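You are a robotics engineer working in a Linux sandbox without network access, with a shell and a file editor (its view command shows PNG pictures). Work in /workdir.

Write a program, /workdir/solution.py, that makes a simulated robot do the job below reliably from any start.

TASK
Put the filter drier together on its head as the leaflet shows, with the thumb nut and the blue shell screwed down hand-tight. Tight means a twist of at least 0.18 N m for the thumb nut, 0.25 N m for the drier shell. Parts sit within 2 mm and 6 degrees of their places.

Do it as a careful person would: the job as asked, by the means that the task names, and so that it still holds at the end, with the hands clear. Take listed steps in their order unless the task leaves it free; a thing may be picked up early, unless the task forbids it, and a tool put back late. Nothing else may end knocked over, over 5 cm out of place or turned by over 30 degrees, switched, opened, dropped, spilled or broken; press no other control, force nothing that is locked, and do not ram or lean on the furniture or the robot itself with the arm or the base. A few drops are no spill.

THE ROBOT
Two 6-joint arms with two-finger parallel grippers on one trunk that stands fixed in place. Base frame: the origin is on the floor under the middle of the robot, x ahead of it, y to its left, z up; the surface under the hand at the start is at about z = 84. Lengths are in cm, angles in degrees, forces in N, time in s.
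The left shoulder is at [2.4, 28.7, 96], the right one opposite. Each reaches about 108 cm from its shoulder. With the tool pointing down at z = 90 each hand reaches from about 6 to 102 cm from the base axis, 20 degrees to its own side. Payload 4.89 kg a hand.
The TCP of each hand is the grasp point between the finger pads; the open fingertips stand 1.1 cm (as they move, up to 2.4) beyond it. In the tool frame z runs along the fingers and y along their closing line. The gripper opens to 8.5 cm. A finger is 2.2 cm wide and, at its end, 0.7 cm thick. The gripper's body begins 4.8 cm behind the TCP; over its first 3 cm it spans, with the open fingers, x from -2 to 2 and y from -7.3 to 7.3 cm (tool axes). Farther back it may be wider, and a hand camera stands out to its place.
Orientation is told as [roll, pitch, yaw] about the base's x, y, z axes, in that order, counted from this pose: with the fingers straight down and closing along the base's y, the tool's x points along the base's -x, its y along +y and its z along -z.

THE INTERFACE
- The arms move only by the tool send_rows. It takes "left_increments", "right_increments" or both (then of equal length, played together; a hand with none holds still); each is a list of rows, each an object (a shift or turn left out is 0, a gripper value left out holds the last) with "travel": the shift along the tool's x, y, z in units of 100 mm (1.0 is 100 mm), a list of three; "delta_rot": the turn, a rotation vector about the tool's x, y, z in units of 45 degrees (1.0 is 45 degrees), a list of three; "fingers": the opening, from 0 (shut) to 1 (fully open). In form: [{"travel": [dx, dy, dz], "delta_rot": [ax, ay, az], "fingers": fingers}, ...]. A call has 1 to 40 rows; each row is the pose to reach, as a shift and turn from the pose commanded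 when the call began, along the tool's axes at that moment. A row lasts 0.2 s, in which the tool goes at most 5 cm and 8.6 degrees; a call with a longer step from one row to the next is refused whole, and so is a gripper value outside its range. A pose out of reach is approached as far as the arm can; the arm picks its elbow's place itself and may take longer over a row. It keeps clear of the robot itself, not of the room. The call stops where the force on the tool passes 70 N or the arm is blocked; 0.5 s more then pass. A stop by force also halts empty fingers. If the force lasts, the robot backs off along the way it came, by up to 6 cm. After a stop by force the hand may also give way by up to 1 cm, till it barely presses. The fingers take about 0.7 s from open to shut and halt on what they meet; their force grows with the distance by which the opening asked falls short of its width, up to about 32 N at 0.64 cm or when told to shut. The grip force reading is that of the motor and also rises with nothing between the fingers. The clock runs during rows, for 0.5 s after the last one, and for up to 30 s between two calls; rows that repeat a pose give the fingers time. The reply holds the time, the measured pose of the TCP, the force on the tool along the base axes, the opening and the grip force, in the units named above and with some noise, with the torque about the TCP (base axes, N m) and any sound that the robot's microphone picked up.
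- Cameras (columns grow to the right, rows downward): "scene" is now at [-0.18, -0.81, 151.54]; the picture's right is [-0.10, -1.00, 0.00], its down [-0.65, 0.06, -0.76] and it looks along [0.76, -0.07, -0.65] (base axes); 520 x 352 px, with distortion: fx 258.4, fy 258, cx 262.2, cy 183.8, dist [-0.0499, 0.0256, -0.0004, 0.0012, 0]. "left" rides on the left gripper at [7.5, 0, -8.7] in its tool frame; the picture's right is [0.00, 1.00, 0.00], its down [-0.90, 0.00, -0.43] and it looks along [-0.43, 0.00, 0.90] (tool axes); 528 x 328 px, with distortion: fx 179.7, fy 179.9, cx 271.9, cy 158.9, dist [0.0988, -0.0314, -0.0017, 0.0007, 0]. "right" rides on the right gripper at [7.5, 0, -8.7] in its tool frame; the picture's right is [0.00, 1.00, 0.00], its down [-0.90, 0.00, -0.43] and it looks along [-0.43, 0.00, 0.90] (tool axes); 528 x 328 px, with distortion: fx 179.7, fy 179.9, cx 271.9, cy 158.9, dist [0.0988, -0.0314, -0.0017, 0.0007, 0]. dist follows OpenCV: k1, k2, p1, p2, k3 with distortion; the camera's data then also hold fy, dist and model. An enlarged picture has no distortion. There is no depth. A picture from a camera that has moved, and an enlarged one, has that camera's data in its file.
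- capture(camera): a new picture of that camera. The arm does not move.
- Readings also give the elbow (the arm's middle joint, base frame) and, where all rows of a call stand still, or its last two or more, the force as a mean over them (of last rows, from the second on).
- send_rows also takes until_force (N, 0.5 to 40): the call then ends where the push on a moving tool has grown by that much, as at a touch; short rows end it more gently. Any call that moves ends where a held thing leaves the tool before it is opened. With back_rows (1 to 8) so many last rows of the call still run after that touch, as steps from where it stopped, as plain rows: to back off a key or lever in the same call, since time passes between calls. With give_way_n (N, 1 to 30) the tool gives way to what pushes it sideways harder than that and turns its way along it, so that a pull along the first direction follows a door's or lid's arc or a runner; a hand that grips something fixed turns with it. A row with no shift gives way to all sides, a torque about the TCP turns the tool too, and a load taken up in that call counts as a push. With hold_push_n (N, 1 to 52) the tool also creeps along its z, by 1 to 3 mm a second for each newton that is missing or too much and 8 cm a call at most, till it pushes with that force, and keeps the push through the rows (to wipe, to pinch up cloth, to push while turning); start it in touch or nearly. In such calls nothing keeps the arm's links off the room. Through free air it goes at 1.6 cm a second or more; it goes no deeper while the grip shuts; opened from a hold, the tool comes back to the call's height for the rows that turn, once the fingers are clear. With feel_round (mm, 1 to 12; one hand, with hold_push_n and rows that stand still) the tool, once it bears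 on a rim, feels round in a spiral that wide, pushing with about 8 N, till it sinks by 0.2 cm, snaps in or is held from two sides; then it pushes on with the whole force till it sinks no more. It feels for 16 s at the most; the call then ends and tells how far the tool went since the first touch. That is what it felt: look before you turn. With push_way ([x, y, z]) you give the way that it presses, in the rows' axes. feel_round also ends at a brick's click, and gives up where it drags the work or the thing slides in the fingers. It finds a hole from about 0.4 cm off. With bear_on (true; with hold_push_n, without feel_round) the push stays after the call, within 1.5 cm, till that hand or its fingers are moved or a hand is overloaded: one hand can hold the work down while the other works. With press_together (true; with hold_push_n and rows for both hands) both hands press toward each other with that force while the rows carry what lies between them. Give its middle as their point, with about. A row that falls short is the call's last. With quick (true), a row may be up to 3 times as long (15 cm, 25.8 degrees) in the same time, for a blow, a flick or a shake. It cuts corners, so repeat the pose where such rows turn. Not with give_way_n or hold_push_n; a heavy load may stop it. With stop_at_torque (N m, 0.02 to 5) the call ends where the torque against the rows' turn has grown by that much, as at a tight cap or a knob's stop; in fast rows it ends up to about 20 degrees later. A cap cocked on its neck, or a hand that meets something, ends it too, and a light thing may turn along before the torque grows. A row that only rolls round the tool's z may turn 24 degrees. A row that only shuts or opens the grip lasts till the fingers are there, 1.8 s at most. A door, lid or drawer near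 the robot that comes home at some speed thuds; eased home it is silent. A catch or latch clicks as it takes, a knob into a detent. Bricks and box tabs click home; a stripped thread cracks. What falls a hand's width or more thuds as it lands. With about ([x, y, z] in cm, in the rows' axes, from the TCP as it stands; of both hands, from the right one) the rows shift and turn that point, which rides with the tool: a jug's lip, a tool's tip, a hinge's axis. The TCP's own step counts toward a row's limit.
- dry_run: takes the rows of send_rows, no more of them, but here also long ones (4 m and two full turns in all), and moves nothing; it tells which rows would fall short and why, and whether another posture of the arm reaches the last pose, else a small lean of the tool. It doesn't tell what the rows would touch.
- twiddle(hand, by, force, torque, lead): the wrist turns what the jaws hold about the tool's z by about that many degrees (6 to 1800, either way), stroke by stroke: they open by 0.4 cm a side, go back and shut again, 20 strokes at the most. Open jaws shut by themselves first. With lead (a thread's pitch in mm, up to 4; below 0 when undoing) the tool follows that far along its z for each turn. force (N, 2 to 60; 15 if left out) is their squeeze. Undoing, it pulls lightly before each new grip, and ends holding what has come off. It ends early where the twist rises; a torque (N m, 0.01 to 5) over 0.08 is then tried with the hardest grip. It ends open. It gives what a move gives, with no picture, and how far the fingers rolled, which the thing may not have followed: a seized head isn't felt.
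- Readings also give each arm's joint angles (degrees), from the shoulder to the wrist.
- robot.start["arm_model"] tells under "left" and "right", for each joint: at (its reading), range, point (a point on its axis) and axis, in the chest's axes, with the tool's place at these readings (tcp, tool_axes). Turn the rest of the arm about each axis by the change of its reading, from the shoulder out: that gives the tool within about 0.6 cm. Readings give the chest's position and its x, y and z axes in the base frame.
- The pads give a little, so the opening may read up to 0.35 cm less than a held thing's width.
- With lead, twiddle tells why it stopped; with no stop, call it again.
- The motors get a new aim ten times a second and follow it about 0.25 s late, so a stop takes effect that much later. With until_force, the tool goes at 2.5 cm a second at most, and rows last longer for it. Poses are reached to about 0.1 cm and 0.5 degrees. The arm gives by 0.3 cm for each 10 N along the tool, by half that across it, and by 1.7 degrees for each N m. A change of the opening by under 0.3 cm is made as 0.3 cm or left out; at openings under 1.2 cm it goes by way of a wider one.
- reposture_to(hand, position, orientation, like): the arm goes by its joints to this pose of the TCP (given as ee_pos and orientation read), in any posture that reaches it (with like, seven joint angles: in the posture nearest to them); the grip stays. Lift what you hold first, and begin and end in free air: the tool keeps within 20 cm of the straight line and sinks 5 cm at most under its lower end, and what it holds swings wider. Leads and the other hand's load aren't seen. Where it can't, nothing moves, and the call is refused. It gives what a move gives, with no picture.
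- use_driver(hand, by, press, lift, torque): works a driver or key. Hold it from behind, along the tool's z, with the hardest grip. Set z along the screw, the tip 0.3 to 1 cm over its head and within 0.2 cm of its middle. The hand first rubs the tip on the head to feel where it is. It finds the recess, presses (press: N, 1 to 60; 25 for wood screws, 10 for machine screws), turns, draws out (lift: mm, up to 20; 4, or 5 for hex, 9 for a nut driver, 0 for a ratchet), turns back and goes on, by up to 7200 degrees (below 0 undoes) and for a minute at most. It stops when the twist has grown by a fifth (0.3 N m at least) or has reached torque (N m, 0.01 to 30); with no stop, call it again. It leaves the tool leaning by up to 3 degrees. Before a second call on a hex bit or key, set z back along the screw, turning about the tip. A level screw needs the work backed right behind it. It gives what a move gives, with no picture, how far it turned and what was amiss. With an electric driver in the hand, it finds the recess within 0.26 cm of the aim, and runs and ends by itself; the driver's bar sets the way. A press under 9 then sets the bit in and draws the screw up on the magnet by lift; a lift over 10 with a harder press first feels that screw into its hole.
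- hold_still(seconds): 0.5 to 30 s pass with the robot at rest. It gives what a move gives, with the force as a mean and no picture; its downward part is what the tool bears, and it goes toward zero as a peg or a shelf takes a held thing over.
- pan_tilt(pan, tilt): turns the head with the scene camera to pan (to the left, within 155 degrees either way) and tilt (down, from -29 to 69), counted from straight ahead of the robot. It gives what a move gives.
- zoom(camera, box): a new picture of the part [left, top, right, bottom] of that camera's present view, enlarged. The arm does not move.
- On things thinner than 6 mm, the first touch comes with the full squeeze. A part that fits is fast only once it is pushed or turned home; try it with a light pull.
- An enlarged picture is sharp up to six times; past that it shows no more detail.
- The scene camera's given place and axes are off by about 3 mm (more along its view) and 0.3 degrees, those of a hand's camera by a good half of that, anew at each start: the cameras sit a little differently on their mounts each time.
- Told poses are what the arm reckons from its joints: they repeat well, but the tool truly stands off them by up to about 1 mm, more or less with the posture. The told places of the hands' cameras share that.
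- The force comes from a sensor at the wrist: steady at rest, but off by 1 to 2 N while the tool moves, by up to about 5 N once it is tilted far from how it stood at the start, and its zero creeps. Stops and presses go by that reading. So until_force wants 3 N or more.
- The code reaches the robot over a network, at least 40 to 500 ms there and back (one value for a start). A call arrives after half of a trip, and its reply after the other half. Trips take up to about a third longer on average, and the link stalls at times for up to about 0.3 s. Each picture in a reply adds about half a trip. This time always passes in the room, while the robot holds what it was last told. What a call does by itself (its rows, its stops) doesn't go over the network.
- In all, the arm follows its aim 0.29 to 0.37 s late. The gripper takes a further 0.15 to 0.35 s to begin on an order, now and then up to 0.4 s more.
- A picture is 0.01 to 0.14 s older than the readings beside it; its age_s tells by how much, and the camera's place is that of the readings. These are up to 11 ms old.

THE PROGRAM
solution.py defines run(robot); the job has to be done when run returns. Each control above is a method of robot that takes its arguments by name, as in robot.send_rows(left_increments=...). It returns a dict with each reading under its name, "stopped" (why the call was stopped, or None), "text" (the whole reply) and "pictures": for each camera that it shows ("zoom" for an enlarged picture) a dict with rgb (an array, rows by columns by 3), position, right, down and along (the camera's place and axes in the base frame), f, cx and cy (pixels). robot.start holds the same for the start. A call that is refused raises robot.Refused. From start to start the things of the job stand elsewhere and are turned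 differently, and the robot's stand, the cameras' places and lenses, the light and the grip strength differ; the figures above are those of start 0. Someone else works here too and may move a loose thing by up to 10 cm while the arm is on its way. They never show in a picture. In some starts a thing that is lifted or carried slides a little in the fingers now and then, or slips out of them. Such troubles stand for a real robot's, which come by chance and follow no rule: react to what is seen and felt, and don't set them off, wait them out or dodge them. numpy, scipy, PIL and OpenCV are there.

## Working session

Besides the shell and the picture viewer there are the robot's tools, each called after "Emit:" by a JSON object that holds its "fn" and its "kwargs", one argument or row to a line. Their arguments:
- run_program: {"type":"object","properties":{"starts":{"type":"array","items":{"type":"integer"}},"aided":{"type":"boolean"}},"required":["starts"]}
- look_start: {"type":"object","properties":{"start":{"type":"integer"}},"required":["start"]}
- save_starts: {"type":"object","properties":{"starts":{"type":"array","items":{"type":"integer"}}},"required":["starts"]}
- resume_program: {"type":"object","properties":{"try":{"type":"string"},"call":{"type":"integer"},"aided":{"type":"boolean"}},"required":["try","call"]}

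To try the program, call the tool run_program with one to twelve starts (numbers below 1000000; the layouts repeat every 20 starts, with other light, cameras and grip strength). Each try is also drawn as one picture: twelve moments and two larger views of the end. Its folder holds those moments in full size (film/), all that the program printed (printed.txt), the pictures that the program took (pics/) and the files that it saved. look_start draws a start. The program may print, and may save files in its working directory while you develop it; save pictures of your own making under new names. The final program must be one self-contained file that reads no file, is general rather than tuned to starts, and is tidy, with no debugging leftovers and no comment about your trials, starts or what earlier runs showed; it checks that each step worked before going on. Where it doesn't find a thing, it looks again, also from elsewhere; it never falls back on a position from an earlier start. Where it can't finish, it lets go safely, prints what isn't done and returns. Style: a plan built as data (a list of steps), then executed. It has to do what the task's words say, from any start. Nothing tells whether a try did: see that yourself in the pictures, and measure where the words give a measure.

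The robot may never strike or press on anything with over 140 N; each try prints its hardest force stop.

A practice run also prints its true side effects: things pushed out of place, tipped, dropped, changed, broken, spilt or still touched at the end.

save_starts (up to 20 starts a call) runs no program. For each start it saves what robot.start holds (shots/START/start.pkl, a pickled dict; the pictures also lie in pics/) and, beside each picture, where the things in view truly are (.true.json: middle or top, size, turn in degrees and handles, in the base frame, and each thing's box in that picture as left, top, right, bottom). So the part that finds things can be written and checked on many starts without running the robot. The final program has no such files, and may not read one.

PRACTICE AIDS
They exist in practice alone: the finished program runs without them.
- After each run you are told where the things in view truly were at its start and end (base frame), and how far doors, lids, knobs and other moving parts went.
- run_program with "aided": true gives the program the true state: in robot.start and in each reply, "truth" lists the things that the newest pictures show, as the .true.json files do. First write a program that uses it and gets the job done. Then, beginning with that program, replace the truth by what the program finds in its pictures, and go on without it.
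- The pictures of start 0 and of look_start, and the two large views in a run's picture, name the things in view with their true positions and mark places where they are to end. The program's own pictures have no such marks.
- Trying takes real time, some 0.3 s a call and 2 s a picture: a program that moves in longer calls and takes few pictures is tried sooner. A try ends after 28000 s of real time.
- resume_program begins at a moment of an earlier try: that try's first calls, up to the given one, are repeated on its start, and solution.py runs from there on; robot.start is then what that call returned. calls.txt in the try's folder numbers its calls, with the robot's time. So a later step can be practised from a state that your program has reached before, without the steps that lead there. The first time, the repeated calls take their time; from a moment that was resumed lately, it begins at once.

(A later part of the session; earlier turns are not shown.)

```bash
cd /workdir && ls -la . src && cat build.py && cat src/a_base.py src/b_view.py
```

```text
.:
total 108
drwxr-xr-x  8 agent agent  4096 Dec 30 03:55 .
drwxr-xr-x 22 root  root   4096 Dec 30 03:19 ..
-rw-r--r--  1 agent agent   239 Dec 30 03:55 build.py
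-rw-r--r--  1 agent agent  4815 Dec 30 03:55 dev_aided.py
-rw-r--r--  1 agent agent  3003 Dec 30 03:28 lib0.py
-rw-r--r--  1 agent agent  1813 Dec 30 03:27 meas0.py
-rw-r--r--  1 agent agent   527 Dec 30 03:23 mont.py
drwxr-xr-x  2 agent agent  4096 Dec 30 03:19 pics
drwxr-xr-x 12 agent agent  4096 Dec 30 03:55 runs
drwxr-xr-x 22 agent agent  4096 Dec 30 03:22 shots
-rw-r--r--  1 agent agent 44169 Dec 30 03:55 solution.py
drwxr-xr-x  2 agent agent  4096 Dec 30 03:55 src
drwxr-xr-x  3 agent agent  4096 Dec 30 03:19 start0
-rw-r--r--  1 agent agent  1347 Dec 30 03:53 t_kin.py
drwxr-xr-x  2 agent agent  4096 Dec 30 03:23 v

src:
total 60
drwxr-xr-x 2 agent agent  4096 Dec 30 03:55 .
drwxr-xr-x 8 agent agent  4096 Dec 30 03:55 ..
-rw-r--r-- 1 agent agent  5704 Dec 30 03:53 a_base.py
-rw-r--r-- 1 agent agent  4086 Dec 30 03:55 b_view.py
-rw-r--r-- 1 agent agent  8833 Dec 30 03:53 c_arm.py
-rw-r--r-- 1 agent agent 10605 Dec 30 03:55 e_plan.py
-rw-r--r-- 1 agent agent  7873 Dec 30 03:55 f_job.py
-rw-r--r-- 1 agent agent   869 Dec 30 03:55 g_look.py
-rw-r--r-- 1 agent agent  1384 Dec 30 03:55 h_run.py
import sys,glob
s=''.join(open(f).read() for f in sorted(glob.glob('/workdir/src/*.py')))
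for f in sys.argv[1:]: s+=open(f).read()
open('/workdir/solution.py','w').write(s);compile(s,'solution.py','exec');print(len(s.split('\n')),'lines')
"""Assembles the filter drier on its head, in the leaflet's order.

Sealing ring, strainer, desiccant core, thumb nut, shell; nut and shell are screwed down
hand-tight. Things are found by fitting their known shapes to camera pictures. Grasps and
paths are chosen against a simple model of the arms and the bench. Units: cm, degrees, N.
"""
from dataclasses import dataclass
from itertools import product

import cv2
import numpy as np
from scipy.optimize import least_squares
from scipy.spatial import cKDTree
from scipy.spatial.transform import Rotation

# ---------------------------------------------------------------- the kit

BENCH = 84.0
PLATE_TOP, PLATE_HALF = BENCH + 0.8, (5.0, 6.0)
SHOULDER_TOP, SHOULDER_RADIUS = BENCH + 3.6, 3.3
BOSS_TOP, BOSS_RADIUS = BENCH + 5.0, 2.4
PORT_CIRCLE, PORT_RADIUS = 1.4, 0.28        # the six holes in the boss
ROD_TOP, ROD_RADIUS = BENCH + 13.9, 0.4
RAIL_TOP, STAND_HALF = BENCH + 1.5, 3.6     # the stand that the ring lies on


@dataclass(frozen=True)
class Part:
    name: str
    radius: float
    height: float
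    bore: float             # radius of its hole
    width: float            # opening of the jaws that hold it
    rest: float             # height of its middle once it is put on the head
    home: float             # height of its middle when it is fitted
    pitch: float = 0.0      # of its thread, mm
    tight: float = 0.0      # least twist that counts as tight, N m


RING = Part("sealing ring", 2.9, 0.4, 2.5, 0.62, BENCH + 3.8, BENCH + 3.8)
STRAINER = Part("strainer", 2.15, 1.2, 0.48, 4.27, BENCH + 5.6, BENCH + 5.6)
CORE = Part("desiccant core", 2.1, 6.0, 0.48, 4.15, BENCH + 9.2, BENCH + 9.2)
NUT = Part("thumb nut", 1.3, 1.3, 0.4, 2.58, BENCH + 13.6, BENCH + 12.85, 1.25, 0.18)
SHELL = Part("drier shell", 2.9, 10.9, 2.45, 5.76, BENCH + 10.0, BENCH + 9.45, 2.0, 0.25)
PARTS = (RING, STRAINER, CORE, NUT, SHELL)


class Setback(Exception):
    """A step went wrong in a way that another attempt may put right."""


# ---------------------------------------------------------------- geometry

UP = np.array([0.0, 0.0, 1.0])
FINGERS_DOWN = np.diag([-1.0, 1.0, -1.0])
norm = np.linalg.norm


def unit(v):
    return v / np.maximum(norm(v, axis=-1, keepdims=True), 1e-9)


def turn(axis, degrees):
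    return Rotation.from_rotvec(unit(np.asarray(axis, float)) * degrees, degrees=True).as_matrix()


def rotation_vector(matrix):
    return Rotation.from_matrix(matrix).as_rotvec(degrees=True)


def angle_between(a, b):
    return np.degrees(np.arccos(np.clip(a @ b, -1, 1)))


def heading(degrees):
    a = np.radians(degrees)
    return np.stack([np.cos(a), np.sin(a), np.zeros_like(a)], -1)


def bearing(v):
    return np.degrees(np.arctan2(v[1], v[0]))


def at_height(point, z):
    return np.array([point[0], point[1], z], float)


def across(axis):
    """Two unit vectors square to the axis and to each other."""
    u = unit(np.cross(axis, UP if abs(axis[2]) < 0.7 else [0.0, 1.0, 0.0]))
    return u, np.cross(axis, u)


def spokes(axis, count):
    """Unit vectors spread evenly round the axis."""
    u, v = across(axis)
    a = np.arange(count)[:, None] * 2 * np.pi / count
    return np.cos(a) * u + np.sin(a) * v


def swing(a, b):
    """The shortest turn that takes direction a to direction b."""
    pivot = np.cross(a, b)
    return turn(pivot if norm(pivot) > 1e-6 else across(a)[0], angle_between(a, b))


def tool_axes(yaw, tilt=0.0):
    """Tool pointing down, then tilted about its closing line (positive lifts the camera)."""
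    return turn(UP, yaw) @ turn([0, 1, 0], tilt) @ FINGERS_DOWN


@dataclass
class Pose:
    p: np.ndarray
    R: np.ndarray

    def point(self, local):
        return self.p + np.asarray(local) @ self.R.T

    def shifted(self, shift):
        return Pose(self.p + shift, self.R)

    def backed(self, distance):
        return self.shifted(-distance * self.R[:, 2])

    def blend(self, other, share):
        spin = Rotation.from_rotvec(share * rotation_vector(self.R.T @ other.R), degrees=True)
        return Pose(self.p + share * (other.p - self.p), self.R @ spin.as_matrix())


@dataclass
class Spot:
    """Where a part is. The shell's axis runs from its mouth to its dome."""
    part: Part
    centre: np.ndarray
    axis: np.ndarray
    score: float = 0.0

    @property
    def lying(self):
        return abs(self.axis[2]) < 0.6

    def into(self, pose):
        return Spot(self.part, (self.centre - pose.p) @ pose.R, self.axis @ pose.R, self.score)

    def out_of(self, pose):
        return Spot(self.part, pose.point(self.centre), pose.R @ self.axis, self.score)

    def flipped(self):
        return Spot(self.part, self.centre, -self.axis, self.score)

    def surface(self, spacing=0.5):
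        part = self.part
        if part is RING:
            return self.centre + part.radius * spokes(self.axis, int(18 / spacing))
        return drum(self.centre, self.axis, part.radius, part.height, spacing)


def drum(centre, axis, radius, height, spacing=0.5):
    """Points over the surface of a cylinder."""
    def count(length):
        return int(np.ceil(length / spacing)) + 1
    levels = np.linspace(-height / 2, height / 2, count(height))
    circles = [(radius, level) for level in levels]
    circles += product(np.linspace(0, radius, count(radius))[:-1], levels[[0, -1]])
    return np.vstack([centre + level * axis + r * spokes(axis, count(2 * np.pi * r))
                      for r, level in circles])


def slab(centre, yaw, half, spacing=0.5):
    """Points over a level rectangle."""
    x, y = (np.linspace(-h, h, int(2 * h / spacing) + 2) for h in half)
    return centre + np.array([(a, b, 0.0) for a, b in product(x, y)]) @ turn(UP, yaw).T


# ---------------------------------------------------------------- pictures

class View:
    """A picture with its camera. `mount` corrects the camera's told place and axes."""

    def __init__(self, picture, mount=np.zeros(6)):
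        self.picture = picture
        axes = np.array([picture["right"], picture["down"], picture["along"]], float).T
        self.place = np.array(picture["position"], float) + axes @ mount[:3]
        self.axes = axes @ Rotation.from_rotvec(mount[3:], degrees=True).as_matrix()
        self.focal = np.array([picture["f"], picture.get("fy") or picture["f"]])
        self.middle = np.array([picture["cx"], picture["cy"]])
        self.dist = picture.get("dist")
        self.rgb = np.asarray(picture["rgb"], np.float32)
        self.size = np.array(self.rgb.shape[1::-1])

    def project(self, points):
        local = (points - self.place) @ self.axes
        xy = local[..., :2] / np.maximum(local[..., 2:], 1e-3)
        if self.dist is not None:
            k1, k2, p1, p2, k3 = self.dist
            x, y = xy[..., 0], xy[..., 1]
            r2 = np.minimum(x * x + y * y, 3.0)
            gain = 1 + r2 * (k1 + r2 * (k2 + r2 * k3))
            xy = np.stack([x * gain + 2 * p1 * x * y + p2 * (r2 + 2 * x * x),
                           y * gain + 2 * p2 * x * y + p1 * (r2 + 2 * y * y)], -1)
        return self.middle + self.focal * xy

    def onto(self, pixels, z):
        """Where the rays through these pixels meet the level z (distortion left out)."""
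        xy = (np.asarray(pixels, float) - self.middle) / self.focal
        rays = np.concatenate([xy, np.ones_like(xy[..., :1])], -1) @ self.axes.T
        return self.place + rays * (z - self.place[2]) / np.minimum(rays[..., 2:], -1e-3)

    def scale(self, point):
        """Pixels to the centimetre at a point."""
        return self.focal[0] / max((point - self.place) @ self.axes[:, 2], 1e-3)

    def shows(self, pixels, border=1):
        return np.all((pixels >= border) & (pixels < self.size - 1 - border), -1)

    def sample(self, pixels, image=None):
        image = self.rgb if image is None else image
        flat = np.asarray(pixels, np.float32).reshape(-1, pixels.shape[-2], 2)
        values = cv2.remap(image, flat, None, cv2.INTER_LINEAR, borderMode=cv2.BORDER_REPLICATE)
        return values.reshape(pixels.shape[:-1] + image.shape[2:])

    def box(self, points):
        """The part of the picture that holds the points, or None where they lie outside."""
        pixels = self.project(points)
        low, high = pixels.min(0), pixels.max(0)
        half = np.clip(np.max((high - low) / self.size), 1 / 6, 1) * self.size / 2
        if not self.shows((low + high) / 2):
            return None
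        middle = np.clip((low + high) / 2, half, self.size - half)
        return [int(round(v)) for v in (*(middle - half), *(middle + half))]


class Camera:
    """The head's camera, or the one on an arm's gripper."""

    def __init__(self, robot, arm=None):
        self.robot, self.arm = robot, arm
        self.name = arm.side if arm else "scene"
        self.mount = np.zeros(6)
        self.last = View(robot.start["pictures"][self.name])
        if arm:
            self.seat = Pose((self.last.place - arm.pose.p) @ arm.pose.R, arm.pose.R.T @ self.last.axes)

    def capture(self):
        self.last = View(self.robot.capture(camera=self.name)["pictures"][self.name], self.mount)
        return self.last

    def zoom(self, points):
        """An enlarged picture that holds the points."""
        if self.arm:
            self.last.place, self.last.axes = self.arm.pose.point(self.seat.p), self.arm.pose.R @ self.seat.R
        box = self.last.box(np.asarray(points))
        if box is None:
            raise Setback(f"the place to look at lies outside the {self.name} camera's view")
        return View(self.robot.zoom(camera=self.name, box=box)["pictures"]["zoom"], self.mount)

    def close_up(self, spot, margin):
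        part = spot.part
        return self.zoom(drum(spot.centre, spot.axis, part.radius + margin, part.height + margin, 2.0))
```

```bash
cd /workdir && cat src/c_arm.py src/e_plan.py
```

```text
# ---------------------------------------------------------------- the arms

FULL_OPENING = 8.5
PALM = 4.8                                  # behind the TCP
CAMERA_PLACE = np.array([7.5, 0.0, -8.7])   # in the tool's frame


def fingertip(opening):
    """How far the fingertips stand beyond the TCP; the linkage carries them on an arc."""
    return np.sqrt(5.75 ** 2 - (opening / 2 - 0.55) ** 2) - 3.3


def beads(start, end, radius):
    """A rod as a string of spheres (x, y, z, radius)."""
    count = int(norm(np.subtract(end, start)) / (0.9 * radius)) + 2
    return np.c_[np.linspace(start, end, count), np.full(count, radius)]


def finger_spheres(opening):
    tip, y = fingertip(opening), opening / 2
    rods = [beads([x, s * (y + 0.4), tip - 0.4], [x, s * (y + 0.4), tip - 3.5], 0.4)
            for s, x in product((-1, 1), (-0.7, 0, 0.7))]
    rods += [beads([x, s * (y + 0.7), tip - 1.7], [x, s * (y + 1.0), tip - 3.7], 0.55)
             for s, x in product((-1, 1), (-0.55, 0.55))]
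    return np.vstack(rods)


def gripper_spheres(opening):
    """Linkage, body, camera and connector, without the fingertips."""
    tip, y = fingertip(opening), opening / 2
    rods = [beads([0, 0, -11.5], [0, 0, -20], 4.2), beads([4.5, 0, -12], [7.8, 0, -10], 1.0),
            beads([7.9, 0, -9.4], [8.2, 0, -10.1], 1.8), beads([-5, 0, -9], [-5, 0, -11], 2.2),
            beads([0, -2, -6.9], [0, 2, -6.9], 2.1), beads([0, -2, -9], [0, 2, -9], 2.9)]
    for s, x in product((-1, 1), (-1, 1)):
        knuckle = [0.6 * x, s * (y + 2.3), tip - 5.1]
        elbow = [0.6 * x, s * (5.4 + 0.25 * y), tip - 9.3 - 0.2 * y]
        rods += [beads([0.6 * x, s * (y + 0.9), tip - 4.3], knuckle, 0.8), beads(knuckle, elbow, 0.85),
                 beads([1.2 * x, s * (y + 0.8), tip - 4.5], [1.2 * x, s * 1.3, -7.6], 0.8)]
    return np.vstack(rods)


def placed(pose, spheres):
    return np.c_[pose.point(spheres[:, :3]), spheres[:, 3]]


class Linkage:
    """Kinematics of one arm, elbow up. The left arm is the right one's mirror image."""
    JOINTS = [0, 1, 3, 4, 5, 6]

    def __init__(self, start, side):
        model = start["arm_model"][side]
        point, axis = np.array(model["point"]), np.array(model["axis"])
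        self.mirror = np.array([1.0, -1.0 if side == "left" else 1.0, 1.0])
        self.base = (np.array(start["chest position"]) + point[0]) * self.mirror
        self.upper = norm(np.cross(point[3] - point[1], axis[1]))
        self.fore = norm(np.cross(point[4] - point[3], axis[1]))
        self.offset = abs((point[5] - point[0]) @ axis[1])
        self.wrist = abs((point[6] - point[5]) @ axis[5])
        self.tool = abs((np.array(model["tcp"]) - point[5]) @ axis[6])
        self.low, self.high = np.array(model["range"])[self.JOINTS].T
        self.low[[2, 4]] = 10, 15           # keep off the stretched elbow and the straight wrist
        self.high[4] = 165

    def _mirrored(self, pose):
        return Pose(pose.p * self.mirror, pose.R * np.outer(self.mirror, self.mirror))

    def chain(self, q):
        """The tool's pose and the links as spheres."""
        pitch = q[1] + q[2] - q[3]
        out, side = heading(q[0]), heading(q[0] + 90)

        def link(angle, length):
            return length * (np.sin(np.radians(angle)) * out + np.cos(np.radians(angle)) * UP)
        elbow = self.base + link(q[1], self.upper)
        first = elbow + link(q[1] + q[2], self.fore)
        second = first + self.offset * side
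        ahead = link(pitch + 90, 1.0)
        third = second + self.wrist * ahead
        R = (Rotation.from_euler("ZYX", [q[0], pitch, 90 - q[4]], degrees=True).as_matrix()
             @ turn(UP, -q[5]) @ FINGERS_DOWN)
        spheres = np.vstack([beads(elbow, first, 4.8), beads(first - 1.5 * side, second, 5.0),
                             beads(second - 2.5 * ahead, third, 4.8),
                             beads(third - 2.5 * R[:, 2], third + 3 * R[:, 2], 4.8)])
        spheres[:, :3] *= self.mirror
        return self._mirrored(Pose(third + self.tool * R[:, 2], R)), spheres

    def solve(self, pose, margin=4.0):
        """Joint angles for a pose, or None where it is out of reach."""
        pose = self._mirrored(pose)
        x, y, z = pose.p - self.tool * pose.R[:, 2] - self.base
        if np.hypot(x, y) < self.offset + 10:
            return None
        swivel = bearing([x, y]) - np.degrees(np.arcsin(self.offset / np.hypot(x, y)))
        M = turn(UP, -swivel) @ pose.R @ FINGERS_DOWN
        pitch, lean, roll = np.degrees([np.arctan2(M[0, 2], M[2, 2]), np.arcsin(np.clip(-M[1, 2], -1, 1)),
                                        np.arctan2(M[1, 0], M[1, 1])])
        reach = np.sqrt(x * x + y * y - self.offset ** 2) - self.wrist * np.cos(np.radians(pitch))
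        rise = z + self.wrist * np.sin(np.radians(pitch))
        cosine = (reach ** 2 + rise ** 2 - self.upper ** 2 - self.fore ** 2) / (2 * self.upper * self.fore)
        if abs(cosine) > 1:
            return None
        bend = np.arccos(cosine)
        shoulder = np.degrees(np.arctan2(reach, rise) - np.arctan2(self.fore * np.sin(bend),
                                                                   self.upper + self.fore * cosine))
        q = np.array([swivel, shoulder, np.degrees(bend), shoulder + np.degrees(bend) - pitch, 90 - lean, -roll])
        return q if np.all((q > self.low + margin) & (q < self.high - margin)) else None

    def strain(self, q):
        """Zero in a comfortable posture, growing toward the ends of the joints' ranges."""
        room = np.minimum(q - self.low, self.high - q)
        return float(np.sum(np.clip(1 - room / 25, 0, 1) ** 2))


class Arm:
    """One arm with its gripper: keeps the readings and turns poses into rows."""
    MAX_ROWS = 40

    def __init__(self, robot, side):
        self.robot, self.side = robot, side
        self.linkage = Linkage(robot.start, side)
        self.held = None                    # the part in the jaws, in the tool's frame
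        self._read(robot.start)
        self.aim = self.pose                # what the arm was last told

    def _read(self, reply):
        def get(name):
            return np.array(reply[f"{self.side}_{name}"], float)
        axes = Rotation.from_euler("xyz", get("orientation"), degrees=True).as_matrix() @ FINGERS_DOWN
        self.pose = Pose(get("ee_pos"), axes)
        self.joints = get("joint angles")[Linkage.JOINTS]
        self.opening = float(get("opening"))
        self.force, self.moment = get("wrist_force"), get("moment")
        self.reply = reply
        return reply["stopped"]

    def _send(self, rows, **options):
        return self._read(self.robot.send_rows(**{f"{self.side}_increments": rows}, **options))

    def play(self, poses, **options):
        """Goes through the poses, one to a row. Returns why it was stopped, or None."""
        while poses:
            start, rows = self.aim, []
            for pose in poses[:self.MAX_ROWS]:
                spin = rotation_vector(start.R.T @ pose.R)
                if norm(spin) > 150:
                    break
                rows.append({"travel": list((pose.p - start.p) @ start.R / 10), "delta_rot": list(spin / 45)})
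            self.aim, poses = poses[len(rows) - 1], poses[len(rows):]
            stopped = self._send(rows, **options)
            if stopped or "hold_push_n" in options or norm(self.aim.p - self.pose.p) > 1.0:
                straight = norm(rotation_vector(self.aim.R.T @ self.pose.R)) < 1.0
                self.aim = Pose(self.pose.p, self.aim.R if straight else self.pose.R)
                return stopped
        return None

    def line(self, goal, step=1.5, **options):
        """A straight move of `step` cm to a row."""
        spin = norm(rotation_vector(self.aim.R.T @ goal.R))
        count = int(max(norm(goal.p - self.aim.p) / step, spin / 5)) + 1
        poses = [self.aim.blend(goal, k / count) for k in range(1, count + 1)]
        return self.play(poses + [goal], **options)

    def settle(self, goal, point=(0.0, 0.0, 0.0)):
        """Brings a point of the tool as near to where the goal puts it as the arm can be told."""
        self.line(goal, 1.0)
        for _ in range(2):
            miss = goal.point(point) - self.pose.point(point)
            if norm(miss) < 0.04 or norm(miss) > 0.6:
                break
            self.line(self.aim.shifted(miss))

    def grip(self, opening):
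        self._send([{"fingers": float(np.clip(opening / FULL_OPENING, 0, 1))}])

    def holds(self, part):
        return abs(self.opening - part.width) < (0.3 if part is RING else 0.35)

    def rest(self, seconds=0.5):
        self._read(self.robot.hold_still(seconds=seconds))

    def twiddle(self, **options):
        stopped = self._read(self.robot.twiddle(hand=self.side, **options))
        self.aim = self.pose
        return stopped


# ---------------------------------------------------------------- grasps and paths

RING_LEAN = 28.0        # the tool leans out over the ring's wall, to stay off the rod
HOVER = 6.0             # a grasp is begun from so far back
ABOVE_ROD = 2.0         # a part is carried in with its foot so far over the rod
CLUTTER_MARGIN = 1.0


class Room:
    """What is known of the bench."""

    def __init__(self):
        self.head, self.head_yaw = None, 0.0
        self.stand, self.stand_yaw = None, 0.0      # the yaw is that of its rails
        self.clutter = np.zeros((0, 3))             # everything that is not of the kit
        self.spots = {}

    def seat(self, part, z=None):
        return Spot(part, at_height(self.head, part.rest if z is None else z), UP)

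    def head_points(self):
        def column(radius, foot, top):
            return drum(at_height(self.head, (foot + top) / 2), UP, radius, top - foot)
        return np.vstack([slab(at_height(self.head, PLATE_TOP + 0.3), self.head_yaw, PLATE_HALF),
                          column(SHOULDER_RADIUS, PLATE_TOP, SHOULDER_TOP),
                          column(BOSS_RADIUS, SHOULDER_TOP, BOSS_TOP), column(ROD_RADIUS, BOSS_TOP, ROD_TOP),
                          drum(at_height(self.head, BENCH + 2.2), heading(self.head_yaw + 90), 1.1, 12.6)])

    def stand_points(self):
        return np.vstack([slab(at_height(self.stand, RAIL_TOP), self.stand_yaw, (STAND_HALF + 0.3, 1.5)),
                          slab(at_height(self.stand, BENCH + 0.3), self.stand_yaw, (STAND_HALF, STAND_HALF))])

    def obstacles(self, without=None):
        points = [spot.surface() for part, spot in self.spots.items() if part is not without]
        if self.head is not None:
            points.append(self.head_points())
        if self.stand is not None and without is not RING:
            points.append(self.stand_points())
        return Obstacles(np.vstack(points + [np.zeros((0, 3))]), self.clutter)


class Obstacles:
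    def __init__(self, kit, clutter):
        self.trees = [(cKDTree(points), margin)
                      for points, margin in ((kit, 0.0), (clutter, CLUTTER_MARGIN)) if len(points)]

    def gap(self, spheres, bench=True):
        """The least distance from the spheres to anything."""
        gaps = [np.min(spheres[:, 2] - spheres[:, 3]) - BENCH if bench else 9.0]
        for tree, margin in self.trees:
            distance = tree.query(spheres[:, :3], distance_upper_bound=10)[0]
            gaps.append(np.min(distance - spheres[:, 3]) - margin)
        return min(gaps)

    def cost(self, arm, pose, opening, fingers=True):
        """What speaks against standing at a pose: infinite where it can't be done."""
        q = arm.linkage.solve(pose)
        if q is None:
            return np.inf
        links, body = arm.linkage.chain(q)[1], placed(pose, gripper_spheres(opening))
        forearm = links[:10]
        own = np.min(norm(body[:, None, :3] - forearm[:, :3], axis=-1) - body[:, 3:] - forearm[:, 3])
        gap = min(self.gap(body), self.gap(links) - 1.0, own - 1.0)
        if fingers:
            gap = min(gap, self.gap(placed(pose, finger_spheres(opening)), bench=False))
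        return arm.linkage.strain(q) + 4 * max(1 - gap / 2.0, 0) ** 2 if gap > 0.05 else np.inf


@dataclass
class Grasp:
    pose: Pose
    opening: float      # of the jaws on the way in
    cost: float
    spot: Spot

    @property
    def held(self):
        return self.spot.into(self.pose)


def lowest_corner(opening, tilt):
    """How far the fingers reach down under the TCP."""
    return fingertip(opening) * np.cos(np.radians(tilt)) + 1.1 * abs(np.sin(np.radians(tilt)))


def ring_grasps(spot, room):
    """By the wall, with the very ends of the fingers; on the stand, beside its rails."""
    raised = spot.centre[2] > BENCH + 1.0
    sides = ([room.stand_yaw + a + b for a, b in product((-90, 90), (-20, 0, 20))]
             if raised else range(0, 360, 30))
    for side, flip in product(sides, (0, 180)):
        lean, depth = (RING_LEAN, 0.4) if raised else (0.0, spot.centre[2] - BENCH + 0.03)
        R = turn(heading(side + 90), lean) @ tool_axes(side + 90 + flip)
        wall = spot.centre + 2.65 * heading(side)
        skew = abs(heading(side) @ heading(room.stand_yaw)) if raised else 0.0
        yield Grasp(Pose(wall - (fingertip(0.6) - depth) * R[:, 2], R), 1.3, skew, spot)


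def standing_grasps(spot):
    part = spot.part
    for yaw, tilt in product(range(0, 360, 15), (0, 15, 30, 45, -20, -45)):
        R = tool_axes(yaw, tilt)
        if part.height > 3:
            p = spot.centre + (part.height / 2 - 1.4) * UP - (fingertip(part.width) - 1.3) * R[:, 2]
        else:
            p = spot.centre - (fingertip(part.width) - 1.1 * abs(np.tan(np.radians(tilt)))) * R[:, 2]
            p[2] = spot.centre[2] - part.height / 2 + 0.2 + lowest_corner(part.width, tilt)
        yield Grasp(Pose(p, R), part.width + 1.7, abs(tilt) / 30, spot)


def lying_grasps(spot):
    """Slanted toward the end that is to go down, so that the part can be stood up."""
    part = spot.part
    for end in [spot] if part is SHELL else [spot, spot.flipped()]:
        for flip, slant in product((0, 180), (45, 35, 25, 12, 0)):
            R = tool_axes(bearing(end.axis) + flip, -slant if flip else slant)
            middle = end.centre + min(part.height / 6, 1.8) * end.axis
            height = max(lowest_corner(part.width, slant) + BENCH + 0.3 - middle[2], 0.4)
            p = middle - R[:, 2] * height / np.cos(np.radians(slant))
            yield Grasp(Pose(p, R), min(part.width + 2.2, FULL_OPENING), (45 - slant) / 30 + flip / 180, end)


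def grasps(spot, room):
    if spot.part is RING:
        return list(ring_grasps(spot, room))
    return list(lying_grasps(spot) if spot.lying else standing_grasps(spot))


def carrying(held, target, spin):
    """The tool's pose that brings the held part to the target, spun about the target's axis."""
    R = turn(target.axis, spin) @ swing(held.axis, target.axis)
    return Pose(target.centre - R @ held.centre, R)


def release_height(held):
    """How far down the rod a part can be taken before the rod would meet the palm."""
    if held.part is RING:
        return BOSS_TOP + 0.35
    if angle_between(held.axis, -UP) > 27:
        return held.part.rest
    return max(held.part.rest, ROD_TOP + 0.4 - PALM - held.centre[2])


def staging_height(part):
    return ROD_TOP + ABOVE_ROD + part.height / 2


def release_opening(part):
    return 1.3 if part is RING else min(part.width + (2.2 if part is SHELL else 1.2), FULL_OPENING)


def best_berth(arm, held, target, rise, obstacles):
    """The cost and pose of the best way to lower the held part by `rise` onto the target."""
    best = np.inf, None
    for spin in range(0, 360, 15):
        pose, opening = carrying(held, target, spin), release_opening(held.part)
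        cost = obstacles.cost(arm, pose.shifted(rise * UP), held.part.width, fingers=False)
        if cost < best[0]:
            cost += obstacles.cost(arm, pose, opening, fingers=False)
        if cost < best[0]:
            cost += obstacles.cost(arm, pose.backed(HOVER), opening, fingers=False)
            cost += abs(arm.linkage.solve(pose)[5]) / 300 if cost < np.inf else 0
        if cost < best[0]:
            best = cost, pose
    return best


def berth_on_head(arm, held, room, obstacles):
    z = release_height(held)
    return best_berth(arm, held, room.seat(held.part, z), staging_height(held.part) - z, obstacles)


def reachable_grasps(arms, spot, room, obstacles):
    """(cost, arm, grasp), the cheapest first."""
    options = []
    for arm, grasp in product(arms, grasps(spot, room)):
        cost = grasp.cost + obstacles.cost(arm, grasp.pose, grasp.opening)
        for pose in (grasp.pose.backed(HOVER), grasp.pose.shifted(4 * UP)):
            if cost < np.inf:
                cost += obstacles.cost(arm, pose, grasp.opening) / 2
        if cost < np.inf:
            options.append((cost + abs(arm.linkage.solve(grasp.pose)[5]) / 300, arm, grasp))
    return sorted(options, key=lambda option: option[0])


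def choose_grasp(options, berth_cost):
    """The cheapest of the grasps, counting in how the part can then be put down."""
    known, best = {}, (np.inf, None, None)
    for cost, arm, grasp in options:
        if cost >= best[0]:
            break
        key = arm.side, tuple(np.round(grasp.held.axis, 1) + 0.0)
        if key not in known:
            known[key] = berth_cost(arm, grasp.held)
        if cost + known[key] < best[0]:
            best = cost + known[key], arm, grasp
    return best[1:]


def ease(share):
    share = np.clip(share, 0, 1)
    return share * share * (3 - 2 * share)


def route(arm, goal, obstacles):
    """Poses from where the arm is to the goal, by its joints, lifted as far as things in the way ask."""
    first, last = arm.joints, arm.linkage.solve(goal, margin=0)
    if last is None:
        raise Setback(f"a pose is out of the {arm.side} arm's reach")
    hand = [finger_spheres(arm.opening), gripper_spheres(arm.opening)]
    if arm.held:
        hand.append(np.insert(arm.held.surface(1.2), 3, 0.2, axis=1))
    hand = np.vstack(hand)
    share = np.linspace(0, 1, 61)[:, None]
    best = -np.inf, None
    for lift in (0, 3, 6, 10, 15, 22):
        joints = (first + (last - first) * (ease((share - 0.15) / 0.7) if lift else share)
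                  - lift * ease(np.minimum(share, 1 - share) / 0.25) * [0, 1, 0, 1, 0, 0])
        poses, links = zip(*map(arm.linkage.chain, joints))
        gaps = np.array([obstacles.gap(np.vstack([placed(p, hand), s])) for p, s in zip(poses, links)])
        places = np.array([pose.p for pose in poses])
        wanted = np.minimum(2.5, np.minimum(gaps[0] + 0.3 * norm(places - places[0], axis=1),
                                            gaps[-1] + 0.3 * norm(places - places[-1], axis=1)))
        spare = np.min(gaps - wanted)
        if spare > best[0]:
            best = spare, joints, poses
        if spare > -0.2:
            break
    _, joints, poses = best
    pace = 3.0 if arm.held else 4.2
    steps = [max(norm(b.p - a.p) / pace, norm(rotation_vector(a.R.T @ b.R)) / 7.0, 1e-6)
             for a, b in zip(poses, poses[1:])]
    length = np.r_[0, np.cumsum(steps)]
    count = int(length[-1]) + 4
    speed = np.minimum(np.minimum(np.arange(count), np.arange(count)[::-1]) + 1, 3)
    marks = length[-1] * np.cumsum(speed)[:-1] / speed.sum()
    joints = np.array([np.interp(marks, length, q) for q in joints.T]).T
    return [arm.linkage.chain(q)[0] for q in joints] + [goal, goal]
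```

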